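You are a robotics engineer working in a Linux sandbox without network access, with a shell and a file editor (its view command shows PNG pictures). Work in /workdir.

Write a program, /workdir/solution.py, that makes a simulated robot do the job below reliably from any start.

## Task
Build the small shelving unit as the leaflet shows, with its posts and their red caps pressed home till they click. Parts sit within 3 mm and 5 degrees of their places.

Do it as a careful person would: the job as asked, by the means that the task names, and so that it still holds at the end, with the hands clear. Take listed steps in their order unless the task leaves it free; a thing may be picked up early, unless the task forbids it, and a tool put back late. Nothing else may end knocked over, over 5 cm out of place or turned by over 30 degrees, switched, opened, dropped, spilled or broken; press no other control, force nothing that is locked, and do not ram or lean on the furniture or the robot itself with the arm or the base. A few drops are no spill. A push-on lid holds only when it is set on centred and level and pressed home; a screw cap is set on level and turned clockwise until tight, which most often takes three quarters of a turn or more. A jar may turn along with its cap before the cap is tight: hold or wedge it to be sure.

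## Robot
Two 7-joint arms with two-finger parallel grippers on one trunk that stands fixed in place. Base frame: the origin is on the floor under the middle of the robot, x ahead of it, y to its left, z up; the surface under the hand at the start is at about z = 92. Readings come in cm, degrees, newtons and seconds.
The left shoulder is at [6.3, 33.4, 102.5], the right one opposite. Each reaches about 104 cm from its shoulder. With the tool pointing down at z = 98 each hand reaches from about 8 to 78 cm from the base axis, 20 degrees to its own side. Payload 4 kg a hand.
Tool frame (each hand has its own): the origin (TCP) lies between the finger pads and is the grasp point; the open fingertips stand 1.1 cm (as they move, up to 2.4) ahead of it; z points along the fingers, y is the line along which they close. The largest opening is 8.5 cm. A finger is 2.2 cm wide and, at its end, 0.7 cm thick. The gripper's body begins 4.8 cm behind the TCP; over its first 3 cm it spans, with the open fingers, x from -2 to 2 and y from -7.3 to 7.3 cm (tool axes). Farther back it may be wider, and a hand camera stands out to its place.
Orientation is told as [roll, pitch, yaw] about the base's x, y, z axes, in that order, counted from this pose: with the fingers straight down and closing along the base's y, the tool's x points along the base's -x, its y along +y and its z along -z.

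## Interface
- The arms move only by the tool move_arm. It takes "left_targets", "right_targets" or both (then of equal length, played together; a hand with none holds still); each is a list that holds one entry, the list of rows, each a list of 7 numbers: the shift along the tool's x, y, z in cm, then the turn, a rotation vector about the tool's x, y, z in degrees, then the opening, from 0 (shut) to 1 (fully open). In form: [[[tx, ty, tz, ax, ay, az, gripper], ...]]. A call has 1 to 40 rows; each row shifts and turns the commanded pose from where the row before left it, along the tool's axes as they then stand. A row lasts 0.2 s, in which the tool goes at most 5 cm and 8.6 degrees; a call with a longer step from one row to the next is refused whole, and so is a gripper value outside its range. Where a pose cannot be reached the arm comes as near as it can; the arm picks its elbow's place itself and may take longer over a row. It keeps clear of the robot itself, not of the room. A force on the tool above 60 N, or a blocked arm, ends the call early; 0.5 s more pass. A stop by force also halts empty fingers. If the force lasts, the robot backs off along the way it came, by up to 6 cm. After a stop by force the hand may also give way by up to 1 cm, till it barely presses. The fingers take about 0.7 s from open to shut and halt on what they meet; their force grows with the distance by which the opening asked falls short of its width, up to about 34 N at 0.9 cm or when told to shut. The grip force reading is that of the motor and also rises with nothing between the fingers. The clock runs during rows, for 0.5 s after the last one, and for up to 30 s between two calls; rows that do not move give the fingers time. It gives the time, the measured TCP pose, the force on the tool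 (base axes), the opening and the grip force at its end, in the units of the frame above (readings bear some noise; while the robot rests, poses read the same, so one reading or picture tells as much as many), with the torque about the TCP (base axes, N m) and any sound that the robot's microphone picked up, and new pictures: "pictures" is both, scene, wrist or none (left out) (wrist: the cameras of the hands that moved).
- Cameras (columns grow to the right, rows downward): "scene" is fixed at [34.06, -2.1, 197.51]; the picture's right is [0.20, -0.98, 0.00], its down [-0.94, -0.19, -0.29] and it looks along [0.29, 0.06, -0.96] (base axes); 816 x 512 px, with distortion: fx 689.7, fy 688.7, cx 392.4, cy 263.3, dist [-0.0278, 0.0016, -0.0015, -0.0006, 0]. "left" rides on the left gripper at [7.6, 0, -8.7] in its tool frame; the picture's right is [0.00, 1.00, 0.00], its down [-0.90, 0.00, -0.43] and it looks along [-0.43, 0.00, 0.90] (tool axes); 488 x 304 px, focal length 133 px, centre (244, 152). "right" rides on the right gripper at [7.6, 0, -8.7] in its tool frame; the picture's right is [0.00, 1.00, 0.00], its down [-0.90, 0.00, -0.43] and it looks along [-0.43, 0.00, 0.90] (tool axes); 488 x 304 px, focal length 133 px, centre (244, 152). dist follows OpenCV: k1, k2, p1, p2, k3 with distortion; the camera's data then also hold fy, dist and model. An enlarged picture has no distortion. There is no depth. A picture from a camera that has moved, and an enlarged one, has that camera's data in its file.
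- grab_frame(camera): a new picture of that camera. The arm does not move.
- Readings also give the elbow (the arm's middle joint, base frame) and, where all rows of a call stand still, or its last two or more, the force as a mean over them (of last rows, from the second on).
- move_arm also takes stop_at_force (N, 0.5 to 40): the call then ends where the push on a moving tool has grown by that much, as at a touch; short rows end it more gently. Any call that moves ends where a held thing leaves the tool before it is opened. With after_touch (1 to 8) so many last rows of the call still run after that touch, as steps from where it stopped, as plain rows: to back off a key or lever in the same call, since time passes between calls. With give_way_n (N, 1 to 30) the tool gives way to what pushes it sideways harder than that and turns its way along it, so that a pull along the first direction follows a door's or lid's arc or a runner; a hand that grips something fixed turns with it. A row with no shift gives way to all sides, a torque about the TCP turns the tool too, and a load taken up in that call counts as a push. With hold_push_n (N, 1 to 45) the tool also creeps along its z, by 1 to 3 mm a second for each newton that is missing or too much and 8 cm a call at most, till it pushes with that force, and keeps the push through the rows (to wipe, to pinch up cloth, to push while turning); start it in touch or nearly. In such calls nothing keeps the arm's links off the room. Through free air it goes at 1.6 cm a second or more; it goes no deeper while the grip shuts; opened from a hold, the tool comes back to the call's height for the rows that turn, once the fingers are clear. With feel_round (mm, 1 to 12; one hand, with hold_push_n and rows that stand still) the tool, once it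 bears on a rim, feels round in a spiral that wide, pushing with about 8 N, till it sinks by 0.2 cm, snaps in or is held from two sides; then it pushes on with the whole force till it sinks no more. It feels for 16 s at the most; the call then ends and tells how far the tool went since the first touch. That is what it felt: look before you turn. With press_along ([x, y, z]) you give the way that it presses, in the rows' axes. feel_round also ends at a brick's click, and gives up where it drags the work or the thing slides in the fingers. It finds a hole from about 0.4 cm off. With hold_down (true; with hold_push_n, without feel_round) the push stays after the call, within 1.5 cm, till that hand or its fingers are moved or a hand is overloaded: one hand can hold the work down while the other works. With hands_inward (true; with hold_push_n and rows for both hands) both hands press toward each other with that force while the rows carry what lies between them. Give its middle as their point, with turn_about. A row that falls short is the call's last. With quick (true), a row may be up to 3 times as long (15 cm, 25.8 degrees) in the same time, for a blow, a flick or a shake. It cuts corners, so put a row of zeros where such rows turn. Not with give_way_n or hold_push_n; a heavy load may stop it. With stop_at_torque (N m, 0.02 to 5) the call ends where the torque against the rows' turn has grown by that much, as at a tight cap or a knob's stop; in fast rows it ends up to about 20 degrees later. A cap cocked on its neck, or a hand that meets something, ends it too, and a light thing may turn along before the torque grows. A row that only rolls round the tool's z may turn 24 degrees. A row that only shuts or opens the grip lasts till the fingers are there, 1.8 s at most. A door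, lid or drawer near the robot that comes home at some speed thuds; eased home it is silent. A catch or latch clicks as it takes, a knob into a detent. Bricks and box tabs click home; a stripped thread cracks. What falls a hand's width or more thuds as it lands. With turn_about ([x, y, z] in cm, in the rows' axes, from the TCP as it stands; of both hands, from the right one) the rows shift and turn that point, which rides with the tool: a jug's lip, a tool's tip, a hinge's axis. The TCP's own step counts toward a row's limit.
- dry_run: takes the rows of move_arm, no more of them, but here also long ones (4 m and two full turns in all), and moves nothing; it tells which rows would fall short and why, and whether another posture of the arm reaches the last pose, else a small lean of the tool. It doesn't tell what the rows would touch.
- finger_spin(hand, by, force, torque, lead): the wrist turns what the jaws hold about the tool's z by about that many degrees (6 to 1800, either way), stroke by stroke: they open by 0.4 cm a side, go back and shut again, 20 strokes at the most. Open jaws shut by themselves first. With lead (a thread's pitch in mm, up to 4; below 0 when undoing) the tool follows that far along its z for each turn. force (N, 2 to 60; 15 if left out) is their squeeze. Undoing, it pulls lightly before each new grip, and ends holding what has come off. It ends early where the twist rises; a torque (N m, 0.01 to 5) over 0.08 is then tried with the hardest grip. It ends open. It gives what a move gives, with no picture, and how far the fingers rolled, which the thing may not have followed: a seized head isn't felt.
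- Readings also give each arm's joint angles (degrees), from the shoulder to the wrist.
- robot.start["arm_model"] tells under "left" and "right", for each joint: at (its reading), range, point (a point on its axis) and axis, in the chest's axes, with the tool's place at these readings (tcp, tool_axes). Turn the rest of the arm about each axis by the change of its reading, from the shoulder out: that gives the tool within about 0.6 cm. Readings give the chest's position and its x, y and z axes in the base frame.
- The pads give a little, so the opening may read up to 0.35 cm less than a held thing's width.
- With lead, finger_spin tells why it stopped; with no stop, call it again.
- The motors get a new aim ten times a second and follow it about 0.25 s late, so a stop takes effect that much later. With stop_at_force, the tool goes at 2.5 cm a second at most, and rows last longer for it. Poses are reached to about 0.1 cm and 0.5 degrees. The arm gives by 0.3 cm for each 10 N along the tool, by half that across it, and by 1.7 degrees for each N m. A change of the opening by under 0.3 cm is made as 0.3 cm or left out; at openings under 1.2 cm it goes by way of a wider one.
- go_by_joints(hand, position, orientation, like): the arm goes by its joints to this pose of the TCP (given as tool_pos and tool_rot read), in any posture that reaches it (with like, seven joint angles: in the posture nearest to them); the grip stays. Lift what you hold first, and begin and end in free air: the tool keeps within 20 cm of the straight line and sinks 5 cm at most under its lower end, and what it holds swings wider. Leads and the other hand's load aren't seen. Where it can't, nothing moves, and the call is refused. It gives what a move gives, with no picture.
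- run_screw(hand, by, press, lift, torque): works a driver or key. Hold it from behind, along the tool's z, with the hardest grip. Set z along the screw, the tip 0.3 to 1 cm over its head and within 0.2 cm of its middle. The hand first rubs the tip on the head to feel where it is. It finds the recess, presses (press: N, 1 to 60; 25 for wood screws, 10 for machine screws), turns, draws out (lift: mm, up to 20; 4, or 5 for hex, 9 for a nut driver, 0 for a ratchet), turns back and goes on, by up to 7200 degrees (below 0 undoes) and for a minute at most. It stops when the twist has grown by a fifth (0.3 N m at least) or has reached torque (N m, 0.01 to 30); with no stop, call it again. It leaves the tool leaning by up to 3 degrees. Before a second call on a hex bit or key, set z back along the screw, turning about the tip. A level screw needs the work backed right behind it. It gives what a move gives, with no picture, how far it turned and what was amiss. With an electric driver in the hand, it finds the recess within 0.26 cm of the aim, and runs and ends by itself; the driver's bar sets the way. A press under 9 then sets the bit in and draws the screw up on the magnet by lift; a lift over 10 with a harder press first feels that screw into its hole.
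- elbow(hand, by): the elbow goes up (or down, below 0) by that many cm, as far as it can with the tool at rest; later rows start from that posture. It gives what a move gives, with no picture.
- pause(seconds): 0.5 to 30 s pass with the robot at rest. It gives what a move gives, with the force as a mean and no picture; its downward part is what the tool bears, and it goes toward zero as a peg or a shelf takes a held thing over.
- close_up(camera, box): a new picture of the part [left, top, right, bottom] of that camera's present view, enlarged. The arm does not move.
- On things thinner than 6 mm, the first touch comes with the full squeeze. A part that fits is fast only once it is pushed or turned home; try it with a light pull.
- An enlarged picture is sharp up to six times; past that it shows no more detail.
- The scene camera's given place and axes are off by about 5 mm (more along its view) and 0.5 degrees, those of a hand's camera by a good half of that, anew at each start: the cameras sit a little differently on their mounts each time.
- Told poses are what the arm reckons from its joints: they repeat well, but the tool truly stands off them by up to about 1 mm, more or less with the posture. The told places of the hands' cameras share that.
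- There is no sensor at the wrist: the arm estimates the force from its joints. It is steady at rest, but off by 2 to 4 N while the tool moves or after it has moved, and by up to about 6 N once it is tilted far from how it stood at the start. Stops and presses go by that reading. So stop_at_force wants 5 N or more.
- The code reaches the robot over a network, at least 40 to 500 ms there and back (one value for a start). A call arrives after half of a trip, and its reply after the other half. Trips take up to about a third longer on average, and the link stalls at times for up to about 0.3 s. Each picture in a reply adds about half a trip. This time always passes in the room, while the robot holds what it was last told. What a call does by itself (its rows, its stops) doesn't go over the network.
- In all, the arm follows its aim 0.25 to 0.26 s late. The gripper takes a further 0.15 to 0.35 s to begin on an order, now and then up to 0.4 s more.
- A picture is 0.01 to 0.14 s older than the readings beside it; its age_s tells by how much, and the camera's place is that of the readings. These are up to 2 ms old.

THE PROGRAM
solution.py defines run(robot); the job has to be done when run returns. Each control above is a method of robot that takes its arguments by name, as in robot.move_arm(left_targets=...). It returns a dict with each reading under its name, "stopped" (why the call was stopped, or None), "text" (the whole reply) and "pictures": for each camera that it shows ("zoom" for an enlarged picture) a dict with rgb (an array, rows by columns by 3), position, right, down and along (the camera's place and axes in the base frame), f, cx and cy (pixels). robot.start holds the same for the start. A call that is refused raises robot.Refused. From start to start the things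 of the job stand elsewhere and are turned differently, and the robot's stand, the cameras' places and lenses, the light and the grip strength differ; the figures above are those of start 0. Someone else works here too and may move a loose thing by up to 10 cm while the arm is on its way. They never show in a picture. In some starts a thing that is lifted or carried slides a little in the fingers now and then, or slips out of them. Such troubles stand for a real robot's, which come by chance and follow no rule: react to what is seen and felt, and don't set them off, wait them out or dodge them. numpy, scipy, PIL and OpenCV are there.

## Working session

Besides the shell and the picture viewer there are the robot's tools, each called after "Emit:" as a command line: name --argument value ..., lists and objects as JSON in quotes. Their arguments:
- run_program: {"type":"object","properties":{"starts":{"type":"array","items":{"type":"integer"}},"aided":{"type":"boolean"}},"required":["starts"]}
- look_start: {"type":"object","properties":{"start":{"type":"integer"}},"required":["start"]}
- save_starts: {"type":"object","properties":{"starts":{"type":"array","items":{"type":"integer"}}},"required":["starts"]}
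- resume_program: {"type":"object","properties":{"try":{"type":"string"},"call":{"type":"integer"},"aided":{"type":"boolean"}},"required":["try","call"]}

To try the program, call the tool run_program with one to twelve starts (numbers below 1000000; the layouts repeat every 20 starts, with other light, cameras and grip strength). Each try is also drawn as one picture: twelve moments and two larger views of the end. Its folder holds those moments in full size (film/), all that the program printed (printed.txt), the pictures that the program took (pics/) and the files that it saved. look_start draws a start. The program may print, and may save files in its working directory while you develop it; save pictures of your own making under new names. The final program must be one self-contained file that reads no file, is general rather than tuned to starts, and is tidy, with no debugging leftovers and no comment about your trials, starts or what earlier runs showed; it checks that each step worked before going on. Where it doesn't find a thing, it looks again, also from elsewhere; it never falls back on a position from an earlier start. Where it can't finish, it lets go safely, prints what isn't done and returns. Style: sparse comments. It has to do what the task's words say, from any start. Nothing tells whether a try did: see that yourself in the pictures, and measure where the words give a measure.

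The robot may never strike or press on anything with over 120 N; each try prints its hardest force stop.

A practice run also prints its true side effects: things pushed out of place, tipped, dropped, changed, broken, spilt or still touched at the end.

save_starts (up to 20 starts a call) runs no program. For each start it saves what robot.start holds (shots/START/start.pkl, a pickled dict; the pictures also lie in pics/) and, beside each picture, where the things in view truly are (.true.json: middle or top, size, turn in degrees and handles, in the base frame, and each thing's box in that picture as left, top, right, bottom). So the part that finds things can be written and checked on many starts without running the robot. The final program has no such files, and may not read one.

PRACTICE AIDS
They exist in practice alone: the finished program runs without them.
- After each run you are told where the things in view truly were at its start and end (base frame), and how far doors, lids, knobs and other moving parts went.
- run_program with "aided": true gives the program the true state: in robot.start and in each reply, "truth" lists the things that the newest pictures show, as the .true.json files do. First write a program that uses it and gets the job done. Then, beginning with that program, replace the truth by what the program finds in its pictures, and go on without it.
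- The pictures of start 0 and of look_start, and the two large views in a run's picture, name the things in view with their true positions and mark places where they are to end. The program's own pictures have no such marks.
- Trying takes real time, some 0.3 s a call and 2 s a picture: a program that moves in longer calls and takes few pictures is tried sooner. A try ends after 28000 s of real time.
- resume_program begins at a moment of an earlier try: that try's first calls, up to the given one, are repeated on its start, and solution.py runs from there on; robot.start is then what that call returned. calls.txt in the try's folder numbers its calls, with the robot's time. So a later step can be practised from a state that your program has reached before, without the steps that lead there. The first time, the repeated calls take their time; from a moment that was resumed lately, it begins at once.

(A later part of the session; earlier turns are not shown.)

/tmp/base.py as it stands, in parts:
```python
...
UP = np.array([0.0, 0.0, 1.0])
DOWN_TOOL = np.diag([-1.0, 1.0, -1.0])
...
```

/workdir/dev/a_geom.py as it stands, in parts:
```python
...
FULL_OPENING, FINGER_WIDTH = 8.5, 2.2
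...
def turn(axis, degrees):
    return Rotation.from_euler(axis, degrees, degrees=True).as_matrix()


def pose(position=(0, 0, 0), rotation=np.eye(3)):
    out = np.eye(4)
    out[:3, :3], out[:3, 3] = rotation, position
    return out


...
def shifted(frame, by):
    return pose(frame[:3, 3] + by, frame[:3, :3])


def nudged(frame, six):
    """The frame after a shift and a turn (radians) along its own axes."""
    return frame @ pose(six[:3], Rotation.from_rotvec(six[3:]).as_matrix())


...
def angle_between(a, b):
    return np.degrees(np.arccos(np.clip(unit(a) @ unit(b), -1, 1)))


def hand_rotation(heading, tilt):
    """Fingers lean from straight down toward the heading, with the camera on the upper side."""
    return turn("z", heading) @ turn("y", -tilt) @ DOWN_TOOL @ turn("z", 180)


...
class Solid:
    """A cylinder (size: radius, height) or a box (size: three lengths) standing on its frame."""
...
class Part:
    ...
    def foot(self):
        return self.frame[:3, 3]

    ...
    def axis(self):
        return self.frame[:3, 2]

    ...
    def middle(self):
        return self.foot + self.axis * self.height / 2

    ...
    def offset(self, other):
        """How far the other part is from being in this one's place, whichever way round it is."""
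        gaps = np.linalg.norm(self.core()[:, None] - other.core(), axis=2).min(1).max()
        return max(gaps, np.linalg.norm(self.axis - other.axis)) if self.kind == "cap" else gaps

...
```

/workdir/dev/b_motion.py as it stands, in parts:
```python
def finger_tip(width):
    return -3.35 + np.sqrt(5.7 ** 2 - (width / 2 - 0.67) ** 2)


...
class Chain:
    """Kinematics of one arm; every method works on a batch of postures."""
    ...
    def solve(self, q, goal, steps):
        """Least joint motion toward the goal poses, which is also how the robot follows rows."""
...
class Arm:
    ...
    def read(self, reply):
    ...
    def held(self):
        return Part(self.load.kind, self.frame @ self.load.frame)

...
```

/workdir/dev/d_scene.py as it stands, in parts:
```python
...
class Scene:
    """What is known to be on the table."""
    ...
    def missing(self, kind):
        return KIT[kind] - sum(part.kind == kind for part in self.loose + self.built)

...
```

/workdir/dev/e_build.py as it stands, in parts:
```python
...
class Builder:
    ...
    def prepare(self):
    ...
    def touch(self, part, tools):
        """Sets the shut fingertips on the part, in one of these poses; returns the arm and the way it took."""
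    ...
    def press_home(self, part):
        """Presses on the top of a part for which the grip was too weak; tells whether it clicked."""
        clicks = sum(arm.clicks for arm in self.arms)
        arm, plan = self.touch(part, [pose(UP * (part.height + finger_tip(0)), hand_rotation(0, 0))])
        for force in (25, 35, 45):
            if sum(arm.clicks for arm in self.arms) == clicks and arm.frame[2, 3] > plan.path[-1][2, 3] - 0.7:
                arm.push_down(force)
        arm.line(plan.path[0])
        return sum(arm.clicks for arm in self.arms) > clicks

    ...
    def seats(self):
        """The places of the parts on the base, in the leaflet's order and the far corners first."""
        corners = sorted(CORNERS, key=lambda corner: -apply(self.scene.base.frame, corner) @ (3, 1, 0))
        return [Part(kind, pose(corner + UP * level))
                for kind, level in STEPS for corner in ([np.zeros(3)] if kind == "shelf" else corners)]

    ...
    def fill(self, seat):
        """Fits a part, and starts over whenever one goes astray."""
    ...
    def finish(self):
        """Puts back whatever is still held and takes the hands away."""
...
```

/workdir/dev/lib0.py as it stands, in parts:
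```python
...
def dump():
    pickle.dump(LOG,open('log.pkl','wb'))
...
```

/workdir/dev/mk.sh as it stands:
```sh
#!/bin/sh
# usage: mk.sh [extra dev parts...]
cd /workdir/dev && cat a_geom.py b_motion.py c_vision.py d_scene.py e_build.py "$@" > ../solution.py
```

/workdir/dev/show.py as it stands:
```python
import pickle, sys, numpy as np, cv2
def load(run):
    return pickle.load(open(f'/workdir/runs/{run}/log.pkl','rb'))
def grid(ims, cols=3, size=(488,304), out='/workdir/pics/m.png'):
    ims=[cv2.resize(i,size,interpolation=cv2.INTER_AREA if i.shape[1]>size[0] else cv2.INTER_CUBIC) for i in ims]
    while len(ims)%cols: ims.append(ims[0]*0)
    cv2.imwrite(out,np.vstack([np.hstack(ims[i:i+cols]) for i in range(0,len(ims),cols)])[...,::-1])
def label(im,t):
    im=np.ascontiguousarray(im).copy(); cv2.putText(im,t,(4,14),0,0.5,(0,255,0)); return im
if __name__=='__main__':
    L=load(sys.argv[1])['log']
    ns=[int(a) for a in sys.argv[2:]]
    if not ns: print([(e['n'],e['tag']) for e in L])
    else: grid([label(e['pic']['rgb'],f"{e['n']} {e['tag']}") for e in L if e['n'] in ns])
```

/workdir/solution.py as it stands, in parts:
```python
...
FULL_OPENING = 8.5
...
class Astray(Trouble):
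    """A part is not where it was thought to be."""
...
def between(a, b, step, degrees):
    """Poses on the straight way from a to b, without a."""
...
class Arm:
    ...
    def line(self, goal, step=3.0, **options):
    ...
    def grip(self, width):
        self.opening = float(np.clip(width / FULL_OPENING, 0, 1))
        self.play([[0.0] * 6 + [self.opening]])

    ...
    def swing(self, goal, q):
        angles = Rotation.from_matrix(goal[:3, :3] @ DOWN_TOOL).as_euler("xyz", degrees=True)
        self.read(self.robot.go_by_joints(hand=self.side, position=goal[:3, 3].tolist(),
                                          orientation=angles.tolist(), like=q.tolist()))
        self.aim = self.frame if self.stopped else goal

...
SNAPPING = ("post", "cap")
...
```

```bash
cd /workdir/dev; cat > z_log.py <<'EOF'


import pickle as _pickle, time as _time, traceback as _tb
np.set_printoptions(precision=2, suppress=True, linewidth=200)
_out = open('moves.txt', 'w'); _print = print
def note(*a):
    _print(*a, file=_out, flush=True)
def print(*a):
    note(*a); _print(*a)
class _Logger:
    def __init__(self, robot):
        self._r = robot; self.start = robot.start; self.Refused = robot.Refused; self.log = []; self.n = 0; self.tag=''; self.last=robot.start; self.events=[]
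    def __getattr__(self, name):
        f = getattr(self._r, name)
        def call(**kw):
            self.n += 1
            try:
                o = f(**kw)
            except self._r.Refused as e:
                note('  #%d REFUSED' % self.n, name, str(e)[:200]); raise
            if 'time' in o: self.last = {k: v for k, v in o.items() if k not in ('pictures', 'text')}
            if name in ('move_arm', 'go_by_joints', 'pause'):
                s = kw.get('hand') or ('left' if 'left_targets' in kw else 'right')
                extra = [l[:90].replace('stopped in row','STOP').replace(' hand): the','') for l in o['text'].split('\n') if not l.startswith(('left_', 'right_', 'chest', 'time', 'left joints', 'right joints'))]
                opts = {k: v for k, v in kw.items() if k in ('stop_at_force', 'hold_push_n', 'give_way_n', 'feel_round')}
                note('  #%d %.0fs %s %s' % (self.n, o['time'], name[:2], s[0]), o[s + '_tool_pos'], o[s + '_tool_rot'], 'F', o[s + '_contact_force'], 'w', o[s + '_grip_width'], o[s + '_gripper_force'],
                      ('dq %.0f' % np.abs(np.array(kw['like']) - o[s + '_joint angles']).max()) if 'like' in kw else '', opts or '', extra or '')
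            for cam, p in (o.get('pictures') or {}).items():
                if o.get('truth') and _B: _truth[:] = o['truth']
                self.log.append(dict(n=self.n, tag=self.tag, camera=kw.get('camera', cam), pic=p, state=self.last, truth=o.get('truth')))
            return o
        return call
_B = []; _truth = []
def _R(): return _B[0].arms[0].robot
_NAMES = {"post": "steel post", "cap": "post cap", "shelf": "basket shelf", "short spacer": "short spacer", "long spacer": "long spacer"}
def _err(part):
    T = [t for t in _truth if t['name'] == _NAMES[part.kind]]
    if not T: return ''
    t = min(T, key=lambda t: np.linalg.norm(t['centre'] - part.middle))
    return 'ERR %s tilt %s/%.0f' % ((part.middle - t['centre']).round(2), t['tilt'], angle_between(part.axis, UP))
def _p(part): return '%s %s ax %s' % (part.kind, part.middle.round(2), part.axis.round(2))
def _wrap(cls, name, before=None, after=None):
    f = getattr(cls, name)
    def g(self, *a, **k):
        if before: before(self, *a, **k)
        out = f(self, *a, **k)
        if after: after(out, self, *a, **k)
        return out
    setattr(cls, name, g)
def _snap(what, **k):
    S = _B[0].scene
    _R().events.append(dict(what=what, n=_R().n, scene=_pickle.dumps(dict(base=S.base.frame, board=(S.board.frame, S.board.size), **{n: [(p.kind, p.frame) for p in getattr(S, n)] for n in ('fixed', 'loose', 'built')})), **k))
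_wrap(Builder, '__init__', after=lambda o, s, r: _B.append(s))
_refine = refine
def refine(part, views, spread, *a, **k):
    seen, score = _refine(part, views, spread, *a, **k)
    if not a and 'effort' not in k and part.kind in _NAMES: note('refine', 'in hand' if _B[0].active.load is not None else '', _p(seen), 'moved', (seen.middle - part.middle).round(2), 'turned %.1f score %.2f' % (angle_between(seen.axis, part.axis), score), _err(seen))
    return seen, score
def _stock0(self, seat):
    _R().grab_frame(camera='scene'); _snap('stock', kind=seat.kind, seat=seat.frame)
    print('TRUTH', [(t['centre'], t['tilt'], t['yaw']) for t in _truth if t['name'] == _NAMES[seat.kind] and (t['tilt'] > 3 or seat.kind == 'shelf')])
_wrap(Builder, 'take_stock', _stock0, lambda o, s, seat: print('FOUND', [(p.middle.round(1).tolist(), round(angle_between(p.axis, UP))) for p in s.scene.loose if p.kind == seat.kind and (not p.upright or seat.kind == 'shelf')], 'missing', s.scene.missing(seat.kind), 'cpu %.0f' % _time.process_time()))
def _fill0(self, seat): note('=== FILL', seat.kind, seat.foot.round(2)); _R().tag = seat.kind
_wrap(Builder, 'fill', _fill0)
_wrap(Builder, 'examine', lambda s, g: (note('examine', _p(g), _err(g)), _snap('examine', kind=g.kind, frame=g.frame)))
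_wrap(Scene, 'identify', after=lambda o, s, p, v: note('identify', _p(o[0]), 'score %.2f' % o[1], len(v), 'views', _err(o[0])))
_wrap(Scene, 'sight_stack', after=lambda o, s, v, play: note('sight_stack', o[0].foot.round(2), 'shift %.2f score %.2f' % o[1:], len(v), 'views'))
_wrap(Scene, 'move_stack', lambda s, b: print('MOVE STACK', s.base.foot.round(2), b.foot.round(2), '%.2f' % b.offset(s.base)))
_wrap(Builder, 'lower', after=lambda o, s, arm, t, m: (note if o else print)('lower', arm.load.kind, o, (arm.held().foot - t[:3, 3]).round(2)))
_wrap(Builder, 'measure_load', after=lambda o, s, arm: note('load slid', (arm.hold.tool @ arm.load.frame)[:3, 3].round(2)))
_wrap(Builder, 'grasp', lambda s, arm, part, hold: (note if part.upright else print)('grasp', arm.side, _p(part), 'hold', hold.tool[:3, 3].round(2), hold.tool[:3, 2].round(2), _err(part)))
_wrap(Builder, 'put_down', lambda s, arm, spot: print('put_down', _p(spot)))
_wrap(Builder, 'press_home', after=lambda o, s, part: print('press_home', _p(part), o))
_wrap(Builder, 'place', after=lambda o, s, arm, seat: (print if seat.kind in SNAPPING and not o else note)('placed', seat.kind, 'clicked', o))
_rate = rate
def rate(kind, views, frames, blur):
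    out = _rate(kind, views, frames, blur)
    if blur == 0.15 or kind == 'post top': note('rate', kind, '%.2f' % out.max())
    return out
for _n in ('build', 'finish'):
    def _mk(f):
        def g(self):
            try: return f(self)
            except Exception: print(_tb.format_exc()[-900:]); raise
        return g
    setattr(Builder, _n, _mk(getattr(Builder, _n)))
_run = run
def run(robot):
    r = _Logger(robot); t = _time.process_time()
    try:
        _run(r)
    finally:
        print('cpu', round(_time.process_time() - t), 'pictures', len(r.log), 'calls', r.n)
        _pickle.dump(dict(start=robot.start, log=r.log, events=r.events, mounts={a.side: a.mount for a in _B[0].arms}, base=_B[0].scene.base.frame), open('log.pkl', 'wb'))
EOF
cat > fake.py <<'EOF'
"""kinematic stand-in for the robot with stubbed vision: exercises the planner and the flow"""
import pickle, sys, time, numpy as np
from scipy.spatial.transform import Rotation
for f in ('a_geom','b_motion','c_vision','d_scene','e_build'): exec(compile(open(f'/workdir/dev/{f}.py').read(),f,'exec'))
np.set_printoptions(precision=1,suppress=True,linewidth=200)
YS=(-11,-17.2,-23.4,-29.6)
def stock(S):
    S.base=Part('base',pose([62,8,93.2],turn('z',90))); S.board=Solid(pose([72.9,7.8,90.2]),(49,84.7,3))
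    S.fixed=[Part('leaflet',pose([76.8,7.9,93.2]))]
    S.loose=[Part(k,pose([x,y,93.2])) for k,x in (("post",73.5),("long spacer",66.5),("short spacer",59.5),("cap",53)) for y in YS]+[Part('shelf',pose([63,y,93.2])) for y in (28.1,43.1)]
    return True
Scene.find_base=lambda S,v: stock(S); Scene.find_kit=lambda S,v: True; Scene.set_base=lambda S,b,v: None
def calibrate(base,views,arms): return base,40
def refine(part,*a,**k): return part,0.65
def rate(kind,views,frames,blur): return np.full(len(frames),0.5*(kind!='post top'))
class FV: told=np.eye(4)
Arm.view=lambda *a,**k: FV()
class Fake:
    class Refused(Exception): pass
    def __init__(s,start=6):
        s.start=pickle.load(open(f'/workdir/shots/{start}/start.pkl','rb')); s.st={k:v for k,v in s.start.items() if k!='pictures'}; s.st['text']=''
        s.ch={n:Chain(s.start,n) for n in('left','right')}; s.n=0; s.swings=0; s.width=0; s.snap=True
    def set(s,n,F,q):
        s.n+=1; s.st[n+'_tool_pos']=np.round(F[:3,3],2).tolist(); s.st[n+'_tool_rot']=np.round(Rotation.from_matrix(F[:3,:3]@DOWN_TOOL).as_euler('xyz',degrees=True),2).tolist(); s.st[n+'_joint angles']=q.tolist()
    def move_arm(s,**kw):
        n='left' if 'left_targets' in kw else 'right'
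        F=pose(s.st[n+'_tool_pos'],turn('xyz',s.st[n+'_tool_rot'])@DOWN_TOOL); q=np.array([s.st[n+'_joint angles']])
        for r in kw[n+'_targets'][0]:
            F=nudged(F,np.r_[r[:3],np.radians(r[3:6])]); q,_=s.ch[n].solve(q,F,3)
        if 'stop_at_force' in kw and getattr(s,'B').active.load is not None and len(kw[n+'_targets'][0])<40: F=shifted(F,UP*1.2)
        s.st['text']='heard snap' if 'hold_push_n' in kw and (s.snap or s.B.active.load is None) else ''
        s.st[n+'_grip_width']=(r[6]*8.5 or s.width); s.set(n,F,q[0]); return dict(s.st)
    def go_by_joints(s,hand,position,orientation,like):
        s.swings+=1; s.st['text']=''; s.set(hand,pose(position,turn('xyz',orientation)@DOWN_TOOL),np.array(like)); return dict(s.st)
def setup(start=6,verbose=True):
    R=Fake(start); B=R.B=Builder(R); t=time.time(); B.prepare()
    if verbose: print('prepare',R.n,round(time.time()-t))
    _t=Builder.travel
    def travel(self,arm,plans):
        n=R.swings; m=R.n; p=_t(self,arm,plans); z=p.path[-1][:3,2]
        if verbose: print('   ',arm.side[0],'legs',R.swings-n,'lifts',R.n-m-R.swings+n,'cost %.1f'%p.cost,'at',p.path[-1][:3,3],'head %.0f'%np.degrees(np.arctan2(z[1],z[0])),'tops',[round(f[2,3]-p.path[-1][2,3],1).item() for f in p.path[:2]],end=';')
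        return p
    Builder.travel=travel
    _g=Builder.grasp
    def grasp(self,arm,part,hold): R.width=hold.width; _g(self,arm,part,hold); 
    Builder.grasp=grasp
    return R,B
if __name__=='__main__':
    R,B=setup(int(sys.argv[1]) if len(sys.argv)>1 else 6); R.snap=len(sys.argv)<3
    for seat in B.seats():
        t=time.time(); print(seat.kind[:5],end=''); B.fill(seat); print(' %.1fs'%(time.time()-t))
    B.finish(); print(R.n)
EOF
cd /tmp; export OMP_NUM_THREADS=1 OPENBLAS_NUM_THREADS=1; (timeout 500 python /workdir/dev/fake.py 6 > f1.txt 2>&1 &  timeout 500 python /workdir/dev/fake.py 7 nosnap > f2.txt 2>&1; wait); cat f1.txt; cat f2.txt
```

```text
prepare 30 2
post    l legs 1 lifts 0 cost 0.0 at [ 36.  46. 126.] head 0 tops [0.0];    r legs 3 lifts 0 cost 0.0 at [ 73.  -10.8 103. ] head -20 tops [15.0, 10.5];    r legs 1 lifts 0 cost 0.0 at [ 66.5  16.9 103.8] head 10 tops [6.0, 15.0]; 4.7s
post    r legs 1 lifts 0 cost 0.1 at [ 73. -17. 103.] head -20 tops [15.0, 10.5];    r legs 1 lifts 0 cost 0.0 at [ 66.5  -0.9 103.8] head -10 tops [6.0, 15.0]; 4.4s
post    r legs 1 lifts 0 cost 0.1 at [ 73.  -23.1 103. ] head -30 tops [15.0, 6.0];    r legs 4 lifts 0 cost 0.0 at [ 56.5  16.9 103.8] head 10 tops [6.0, 15.0]; 4.3s
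post    r legs 1 lifts 0 cost 0.1 at [ 73.1 -29.3 103. ] head -40 tops [13.5, 6.0];    r legs 5 lifts 0 cost 0.0 at [ 56.5  -0.9 103.8] head -10 tops [6.0, 15.0]; 5.3s
short    r legs 3 lifts 0 cost 0.0 at [ 36. -46. 126.] head 0 tops [0.0];    l legs 3 lifts 0 cost 0.6 at [ 59.  -10.9  96.8] head -10 tops [18.0, 6.0];    l legs 6 lifts 0 cost 0.0 at [66.8 17.5 99.8] head -70 tops [21.0, 21.0]; 4.7s
short    l legs 1 lifts 0 cost 0.0 at [ 36.  46. 126.] head 0 tops [0.0];    r legs 3 lifts 0 cost 0.7 at [ 59.  -17.1  96.8] head -10 tops [7.5, 6.0];    r legs 3 lifts 0 cost 3.0 at [66.7 -1.5 99.8] head 60 tops [21.0, 21.0]; 3.6s
short    r legs 3 lifts 0 cost 1.0 at [ 59.  -23.3  96.8] head -10 tops [7.5, 6.0];    r legs 5 lifts 0 cost 0.1 at [56.5 16.8 99.8] head 20 tops [21.0, 21.0]; 4.2s
short    r legs 4 lifts 0 cost 2.8 at [ 59.2 -29.2  96.8] head -60 tops [7.5, 6.0];    r legs 1 lifts 0 cost 0.0 at [56.5 -0.8 99.8] head -20 tops [21.0, 21.0]; 4.5s
shelf    r legs 3 lifts 0 cost 0.0 at [ 36. -46. 126.] head 0 tops [0.0];    l legs 1 lifts 0 cost 3.7 at [64.3 23.1 96.2] head 0 tops [21.0, 15.0];    l legs 4 lifts 1 cost 10.7 at [ 57.    6.7 103.8] head -90 tops [16.5, 6.0]; 3.6s
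long     l legs 4 lifts 0 cost 0.0 at [ 36.  46. 126.] head 0 tops [0.0];    r legs 3 lifts 0 cost 1.2 at [ 66.  -10.9  98.5] head -10 tops [15.0, 6.0];    r legs 5 lifts 0 cost 0.0 at [ 66.8  16.5 108.2] head 70 tops [13.5, 12.0]; 3.7s
long     r legs 5 lifts 0 cost 0.0 at [ 66.1 -17.   98.5] head -30 tops [7.5, 6.0];    r legs 4 lifts 0 cost 0.0 at [ 66.8  -1.5 108.2] head 70 tops [13.5, 12.0]; 4.6s
long     r legs 3 lifts 0 cost 0.1 at [ 66.1 -23.1  98.5] head -40 tops [6.0, 6.0];    r legs 5 lifts 0 cost 0.1 at [ 56.5  16.9 108.2] head 10 tops [13.5, 12.0]; 4.7s
long     r legs 4 lifts 0 cost 0.0 at [ 66.2 -29.2  98.5] head -50 tops [6.0, 6.0];    r legs 1 lifts 0 cost 0.0 at [ 56.5  -0.9 108.2] head -10 tops [13.5, 12.0]; 6.0s
shelf    r legs 3 lifts 0 cost 0.0 at [ 36. -46. 126.] head 0 tops [0.0];    l legs 1 lifts 0 cost 0.0 at [64.3 38.1 96.2] head 0 tops [4.5, 3.0];    l legs 5 lifts 0 cost 5.9 at [ 57.    6.7 112.5] head -90 tops [7.5, 4.5]; 3.0s
cap    l legs 4 lifts 0 cost 0.8 at [ 52.3 -11.1  96. ] head 10 tops [6.0, 3.0];    l legs 5 lifts 0 cost 0.1 at [ 66.4  16.6 114.6] head 30 tops [4.5, 6.0]; 6.5s
cap    l legs 3 lifts 0 cost 0.0 at [ 36.  46. 126.] head 0 tops [0.0];    r legs 1 lifts 0 cost 0.6 at [ 53.  -17.9  96. ] head 90 tops [4.5, 3.0];    r legs 4 lifts 0 cost 0.0 at [ 66.6  -1.6 114.6] head 60 tops [4.5, 6.0]; 4.9s
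cap    r legs 1 lifts 0 cost 0.6 at [ 53.  -24.1  96. ] head 90 tops [4.5, 3.0];    r legs 5 lifts 0 cost 0.1 at [ 56.9  16.3 114.6] head 80 tops [4.5, 6.0]; 5.1s
cap    r legs 4 lifts 0 cost 0.6 at [ 53.1 -30.3  96. ] head 100 tops [6.0, 3.0];    r legs 1 lifts 0 cost 0.0 at [ 57.   -1.7 114.6] head 90 tops [4.5, 6.0]; 4.4s
    r legs 1 lifts 0 cost 0.1 at [ 36. -46. 126.] head 0 tops [0.0];368
prepare 30 2
post    l legs 1 lifts 0 cost 0.0 at [ 36.  46. 126.] head 0 tops [0.0];    r legs 3 lifts 0 cost 0.0 at [ 73.  -10.8 103. ] head -20 tops [15.0, 10.5];    r legs 1 lifts 0 cost 0.0 at [ 66.5  16.9 103.8] head 10 tops [6.0, 15.0];Traceback (most recent call last):
  File "/workdir/dev/fake.py", line 51, in <module>
    t=time.time(); print(seat.kind[:5],end=''); B.fill(seat); print(' %.1fs'%(time.time()-t))
                                                ~~~~~~^^^^^^
  File "e_build", line 477, in fill
  File "e_build", line 422, in press_home
  File "e_build", line 417, in touch
Trouble: the post is out of reach
```

```bash
cd /workdir/dev; python - <<'EOF'
s=open('e_build.py').read()
s=s.replace('''        arm, plan = self.touch(part, [pose(UP * (part.height + finger_tip(0)), hand_rotation(0, 0))])
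''','''        lower_edge = pose([FINGER_WIDTH / 2, 0, -finger_tip(0)])
        arm, plan = self.touch(part, [pose(UP * part.height, hand_rotation(0, tilt)) @ lower_edge for tilt in (15, 35, 50)])
''')
open('e_build.py','w').write(s)
EOF
./mk.sh z_log.py; cd /tmp; export OMP_NUM_THREADS=1 OPENBLAS_NUM_THREADS=1; timeout 500 python /workdir/dev/fake.py 7 nosnap 2>&1 | grep -v '^s\|^l' | cut -c1-400
```

```text
prepare 30 2
post    l legs 1 lifts 0 cost 0.0 at [ 36.  46. 126.] head 0 tops [0.0];    r legs 3 lifts 0 cost 0.0 at [ 73.  -10.8 103. ] head -20 tops [15.0, 10.5];    r legs 1 lifts 0 cost 0.0 at [ 66.5  16.9 103.8] head 10 tops [6.0, 15.0];    r legs 3 lifts 0 cost 0.0 at [ 36. -46. 126.] head 0 tops [0.0];    l legs 1 lifts 0 cost 0.0 at [ 66.6  17.2 115.5] head -30 tops [3.0, 6.0];Traceback (most recent c
  File "/workdir/dev/fake.py", line 51, in <module>
    t=time.time(); print(seat.kind[:5],end=''); B.fill(seat); print(' %.1fs'%(time.time()-t))
                                                ~~~~~~^^^^^^
  File "e_build", line 480, in fill
Trouble: the post doesn't click
```

Emit:
run_program --starts '[40,41]' --aided true

```text
start 40: the program ran to its end; ended at 1100 s after 495 calls; force stops 0; side effects: none; picture: runs/015_start40/film.png
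truly, at the start (base frame, cm): short spacer middle [59.5, -11.0, 95.4], turned -90.0 degrees; short spacer middle [59.5, -17.2, 95.4], turned -90.0 degrees; short spacer middle [59.5, -23.4, 95.4], turned -90.0 degrees; short spacer middle [59.5, -29.6, 95.4], turned -90.0 degrees; basket shelf middle [63.0, 28.1, 94.3], turned 0.0 degrees; long spacer middle [66.5, -11.0, 96.4], turned -90.0 degrees; long spacer middle [66.5, -17.2, 96.4], turned -90.0 degrees; long spacer middle [66.5, -23.4, 96.4], turned -90.0 degrees; long spacer middle [66.5, -29.6, 96.4], turned -90.0 degrees; basket shelf middle [63.0, 43.1, 94.3], turned 0.0 degrees; steel post middle [73.5, -11.0, 102.7], turned -90.0 degrees; steel post middle [73.5, -17.2, 102.7], turned -90.0 degrees; steel post middle [73.5, -23.4, 102.7], turned -90.0 degrees; steel post middle [73.5, -29.6, 102.7], turned -90.0 degrees; post cap middle [53.0, -11.0, 94.1], turned -90.0 degrees; post cap middle [53.0, -17.2, 94.1], turned -90.0 degrees
truly, at the end (base frame, cm): short spacer middle [67.0, -1.0, 98.4], turned -20.0 degrees; short spacer middle [57.0, 17.0, 98.4], turned -60.0 degrees; short spacer middle [56.9, -1.0, 98.4], turned -72.0 degrees; basket shelf middle [62.0, 8.0, 101.8], turned -90.0 degrees; long spacer middle [66.9, 17.0, 106.1], turned -9.0 degrees; long spacer middle [67.0, -1.0, 106.1], turned 10.0 degrees; long spacer middle [57.0, 17.0, 106.1], turned -40.0 degrees; long spacer middle [57.0, -1.0, 106.1], turned -50.0 degrees; basket shelf middle [62.0, 8.0, 110.5], turned -90.0 degrees; steel post middle [67.0, 17.0, 103.5], turned -60.0 degrees; steel post middle [67.0, -1.0, 103.5], turned -80.0 degrees; post cap middle [67.0, 17.0, 112.7], turned -60.0 degrees; post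 cap middle [67.0, -1.0, 112.7], turned -120.0 degrees; post cap middle [57.0, 17.0, 112.7], turned -101.0 degrees; post cap middle [57.0, -1.0, 112.7], turned -90.0 degrees; raisin box middle [29.7, -53.8, 98.7], turned 0.0 degrees
The shelving unit is built.
cpu 194 pictures 120 calls 495

start 41: the program ran to its end; ended at 1132 s after 517 calls; force stops 0; side effects: none; picture: runs/015_start41/film.png
truly, at the start (base frame, cm): short spacer middle [59.5, -11.0, 95.4], turned -90.0 degrees; short spacer middle [59.5, -17.2, 95.4], turned -90.0 degrees; short spacer middle [59.5, -23.4, 95.4], turned -90.0 degrees; short spacer middle [59.5, -29.6, 95.4], turned -90.0 degrees; basket shelf middle [63.0, 28.1, 94.3], turned 0.0 degrees; long spacer middle [66.5, -11.0, 96.4], turned -90.0 degrees; long spacer middle [66.5, -17.2, 96.4], turned -90.0 degrees; long spacer middle [66.5, -23.4, 96.4], turned -90.0 degrees; long spacer middle [66.5, -29.6, 96.4], turned -90.0 degrees; basket shelf middle [63.0, 43.1, 94.3], turned 0.0 degrees; steel post middle [73.5, -11.0, 102.7], turned -90.0 degrees; steel post middle [73.5, -17.2, 102.7], turned -90.0 degrees; steel post middle [73.5, -23.4, 102.7], turned -90.0 degrees; steel post middle [73.5, -29.6, 102.7], turned -90.0 degrees; post cap middle [53.0, -11.0, 94.1], turned -90.0 degrees; post cap middle [53.0, -17.2, 94.1], turned -90.0 degrees
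truly, at the end (base frame, cm): short spacer middle [66.9, -0.9, 98.4], turned -20.0 degrees; short spacer middle [56.9, 17.0, 98.4], turned -50.0 degrees; short spacer middle [57.0, -1.0, 98.4], turned -52.0 degrees; basket shelf middle [61.9, 8.0, 101.8], turned -90.0 degrees; long spacer middle [66.9, -1.0, 106.1], turned 8.0 degrees; long spacer middle [57.0, 17.0, 106.1], turned -39.0 degrees; long spacer middle [57.0, -1.0, 106.1], turned -48.0 degrees; basket shelf middle [61.9, 7.9, 110.5], turned -90.0 degrees; steel post middle [66.9, 17.0, 103.5], turned -59.0 degrees; steel post middle [67.0, -1.0, 103.5], turned -81.0 degrees; post cap middle [66.9, 17.0, 112.7], turned -60.0 degrees; post cap middle [67.0, -1.0, 112.7], turned -120.0 degrees; post cap middle [56.9, 17.0, 112.7], turned -100.0 degrees; post cap middle [57.0, -1.0, 112.7], turned -99.0 degrees; raisin box middle [29.7, -53.8, 98.7], turned 0.0 degrees; can of soup middle [42.8, -54.0, 97.5], turned -70.0 degrees
The shelving unit is built.
cpu 192 pictures 124 calls 517
```

```bash
cd /workdir/runs; for r in 015_start40 015_start41; do grep -v '^  #' $r/moves.txt | grep -v '^grasp\|^===' | cut -c1-150 | awk '{print}' | grep 'sight\|lower\|rate' | awk '{printf "%s | ", $0} NR%4==0{print ""}' | sed 's/sight_stack//g; s/ views//g' | cut -c1-230; echo; done
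```

```text
rate post top 0.50 | lower post True [ 0.04 -0.05  0.15] |  [61.92  8.12 93.08] shift 0.14 score 0.37 1 | rate post 0.41 | 
rate post top 0.55 | lower post True [ 0.05 -0.04  0.13] |  [62.03  8.18 93.08] shift 0.11 score 0.41 1 | rate post 0.42 | 
rate post top 0.54 | lower post True [ 0.03 -0.01  0.13] |  [62.01  8.13 93.08] shift 0.05 score 0.39 1 | rate post 0.47 | 
rate post top 0.53 | lower post True [ 0.06 -0.    0.18] |  [62.03  8.1  93.08] shift 0.03 score 0.36 1 | rate post 0.42 | 
lower short spacer True [-0.   -0.13 -0.19] |  [62.07  8.08 93.08] shift 0.09 score 0.45 1 | rate short spacer 0.41 | lower short spacer True [ 0.15  0.1  -0.07] | 
 [62.19  8.18 93.08] shift 0.21 score 0.39 1 | rate short spacer 0.37 | lower short spacer True [ 0.04  0.01 -0.04] |  [61.99  8.12 93.08] shift 0.06 score 0.37 1 | 
rate short spacer 0.37 | lower short spacer True [ 0.02 -0.06 -0.15] |  [62.    8.1  93.08] shift 0.04 score 0.38 1 | rate short spacer 0.36 | 
lower shelf True [ 0.02 -0.13 -0.16] |  [62.15  8.13 93.08] shift 0.23 score 0.28 1 | rate shelf 0.41 | lower long spacer True [-0.    0.09  0.06] | 
 [62.1   8.09 93.08] shift 0.29 score 0.31 1 | rate long spacer 0.40 | lower long spacer True [0.06 0.06 0.06] |  [62.09  8.33 93.08] shift 0.25 score 0.36 1 | 
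rate long spacer 0.36 | lower long spacer True [0.   0.05 0.05] |  [61.94  8.1  93.08] shift 0.09 score 0.33 1 | rate long spacer 0.33 | 
lower long spacer True [ 0.06 -0.1  -0.04] |  [61.92  8.08 93.08] shift 0.13 score 0.32 1 | rate long spacer 0.35 | lower shelf True [ 0.09 -0.02 -0.24] | 
 [62.14  8.09 93.08] shift 0.17 score 0.26 1 | rate shelf 0.42 | lower cap True [-0.04 -0.08 -0.03] |  [62.04  8.03 93.08] shift 0.12 score 0.32 1 | 
rate cap 0.57 | lower cap True [ 0.01  0.03 -0.  ] |  [62.04  8.23 93.08] shift 0.14 score 0.36 1 | rate cap 0.56 | 
lower cap True [0.01 0.08 0.14] |  [62.    8.23 93.08] shift 0.13 score 0.38 1 | rate cap 0.56 | lower cap True [-0.05  0.06  0.06] | 
 [62.03  8.25 93.08] shift 0.15 score 0.39 1 | rate cap 0.56 | 

rate post top 0.49 | lower post True [ 0.06  0.02 -0.01] |  [61.98  7.99 93.08] shift 0.42 score 0.36 1 |  [61.83  8.15 93.08] shift 0.10 score 0.46 3 | 
rate post 0.40 | rate post top 0.63 | lower post True [0.1  0.03 0.16] |  [61.82  8.11 93.08] shift 0.11 score 0.41 1 | 
rate post 0.43 | rate post top 0.49 | lower post True [-0.03 -0.02  0.05] |  [61.81  8.05 93.08] shift 0.19 score 0.37 1 | 
rate post 0.43 | rate post top 0.61 | lower post True [ 0.02 -0.01  0.15] |  [61.94  8.06 93.08] shift 0.08 score 0.37 1 | 
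rate post 0.40 | lower short spacer True [ 0.02 -0.01 -0.18] |  [61.96  8.13 93.08] shift 0.15 score 0.46 1 | rate short spacer 0.38 | 
lower short spacer True [ 0.09  0.27 -0.09] |  [61.84  8.34 93.08] shift 0.28 score 0.38 1 | rate short spacer 0.13 |  [61.83  8.1  93.08] shift 0.09 score 0.38 3 | 
rate short spacer 0.46 | lower short spacer True [ 0.03 -0.02  0.03] |  [61.83  8.12 93.08] shift 0.15 score 0.37 1 | rate short spacer 0.28 | 
lower short spacer True [-0.   -0.1   0.02] |  [61.92  8.06 93.08] shift 0.04 score 0.36 1 | rate short spacer 0.38 | lower shelf True [ 0.   -0.04  0.03] | 
 [62.    8.15 93.08] shift 0.17 score 0.27 1 | rate shelf 0.48 | lower long spacer True [-0.07  0.19  0.05] |  [61.74  8.2  93.08] shift 0.25 score 0.32 1 | 
rate long spacer 0.35 | lower long spacer True [-0.02  0.2   0.05] |  [61.74  8.38 93.08] shift 0.34 score 0.37 1 | rate long spacer 0.30 | 
lower long spacer True [-0.1  -0.08  0.11] |  [61.76  8.05 93.08] shift 0.21 score 0.34 1 | rate long spacer 0.36 | lower long spacer True [-0.07 -0.06  0.13] | 
 [61.79  7.97 93.08] shift 0.20 score 0.34 1 | rate long spacer 0.36 | lower shelf True [ 0.03 -0.04 -0.1 ] |  [62.02  8.11 93.08] shift 0.15 score 0.24 1 | 
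rate shelf 0.49 | lower cap True [-0.03 -0.06 -0.01] |  [61.88  7.96 93.08] shift 0.15 score 0.31 1 | rate cap 0.56 | 
lower cap True [-0.    0.1  -0.03] |  [61.82  8.27 93.08] shift 0.27 score 0.35 1 | rate cap 0.54 | lower cap True [-0.14  0.1   0.07] | 
 [61.77  8.18 93.08] shift 0.20 score 0.37 1 | rate cap 0.53 | lower cap True [-0.03  0.13  0.06] |  [61.79  8.31 93.08] shift 0.31 score 0.38 1 | 
rate cap 0.53 | 
```

```bash
cd /workdir/dev; cat ../runs/011_start10/printed.txt | cut -c1-300 | tail -12; python - <<'EOF'
from show import *
L=load('011_start10')['log']
print([(e['n'],e['tag']) for e in L][-25:])
es=[e for e in L if e['n'] in (53,56)]
for e in es: print([(t['centre'],t['tilt'],t['yaw']) for t in e['truth'] if t['name']=='steel post'])
grid([label(e['pic']['rgb'],str(e['n'])) for e in es],cols=2,size=(732,456))
EOF
```

```text
EVENT slid post 0 [ 0.06 -0.06 -1.14] 2 -71.0
EVENT lost post 2 tool at [ 56.5  17.  126. ]
[([67.0, 17.0, 103.5], 0, -70.0), ([67.0, -1.0, 103.5], 0, -82.0), ([62.7, 7.5, 94.6], 90, 46.0), ([73.5, -29.6, 102.7], 0, -90.0)]
cpu 4 pictures 8 calls 57
[(9, 'post at'), (14, 'post near'), (25, 'post at'), (30, 'post near'), (40, 'post at'), (51, 'lost'), (53, 'lost'), (56, 'lost')]
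[([67.0, 17.0, 103.5], 0, -70.0), ([67.0, -1.0, 103.5], 0, -82.0), ([62.7, 7.5, 94.6], 90, 46.0), ([73.5, -29.6, 102.7], 0, -90.0)]
[([67.0, 17.0, 103.5], 0, -70.0), ([67.0, -1.0, 103.5], 0, -82.0), ([62.7, 7.5, 94.6], 90, 46.0), ([73.5, -29.6, 102.7], 0, -90.0)]
```

View /workdir/pics/m.png

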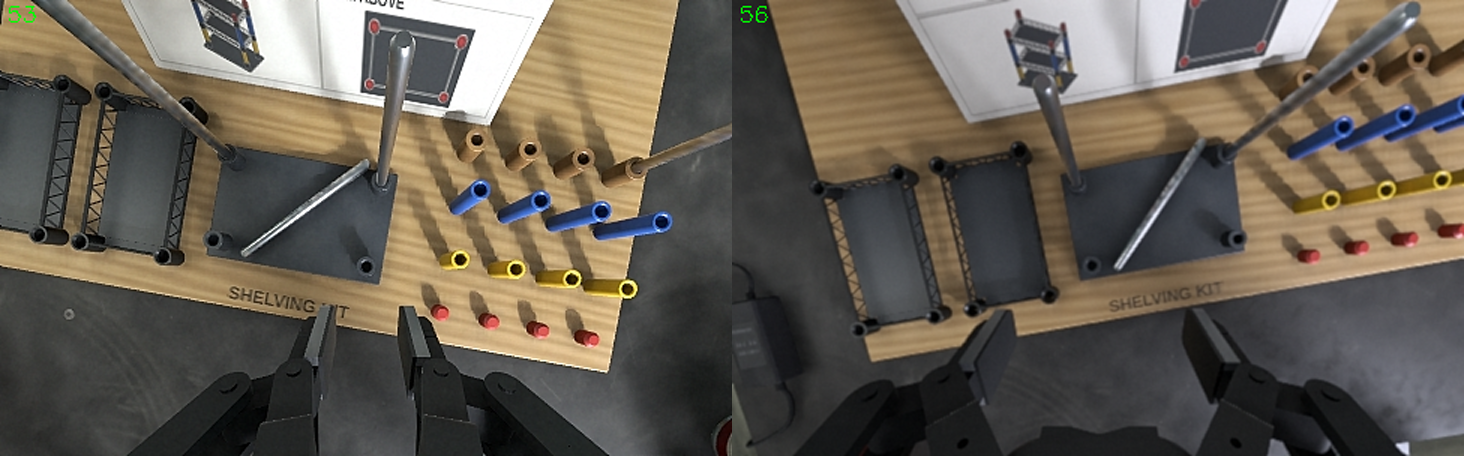

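```bash
cd /workdir/dev; cat > y_drop.py <<'EOF'


_DROP = dict(KINDS)
_rng = []
def _rand():
    if not _rng: _rng.append(np.random.default_rng(int(_R().start['pictures']['scene']['rgb'].astype(np.int64).sum()) + SEED))
    return _rng[0]
_follow = Arm.follow
_armed = [False]
def _arm_it(o, s, arm, part, hold):
    _armed[0] = part.upright and _rand().random() < _DROP.get(part.kind, 0)
_wrap(Builder, 'grasp', after=_arm_it)
def _f(self, stops):
    if not (_armed[0] and self.load is not None): return _follow(self, stops)
    _armed[0] = False
    t = _rand().uniform(0.05, 1.0) * len(stops); i = int(t)
    _follow(self, stops[:i])
    a, b = self.frame, stops[i][0]
    way = between(a, b, 1.5, 4.0); k = int((t - i) * len(way))
    if k: self.swing(way[k - 1], self.q + (stops[i][1] - self.q) * k / len(way))
    kind = self.load.kind; print('DROP', _p(self.held())); self.load = None
    self.grip(self.width - 0.05) if 0 else None
    self.opening = (self.width + 1.0) / FULL_OPENING
    self.line(way[min(k + 4, len(way) - 1)], 1.5)
    self.robot.pause(seconds=2)
    raise Astray(f'the {kind} was dropped')
Arm.follow = _f
_seats = Builder.seats
Builder.seats = lambda self: _seats(self)[:LAST]
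EOF
cat > inj.sh <<'EOF'
#!/bin/sh
# usage: inj.sh KINDS LAST SEED
cd /workdir/dev && sed "s/KINDS/$1/; s/LAST/$2/; s/SEED/$3/" y_drop.py > /tmp/y_drop.py && ./mk.sh z_log.py /tmp/y_drop.py
EOF
chmod +x inj.sh; ./inj.sh 'post=0.8' 4 0; tail -30 ../solution.py | head -5
```

```text
        _pickle.dump(dict(start=robot.start, log=r.log, events=r.events, mounts={a.side: a.mount for a in _B[0].arms}, base=_B[0].scene.base.frame), open('log.pkl', 'wb'))


_DROP = dict(post=0.8)
_rng = []
```

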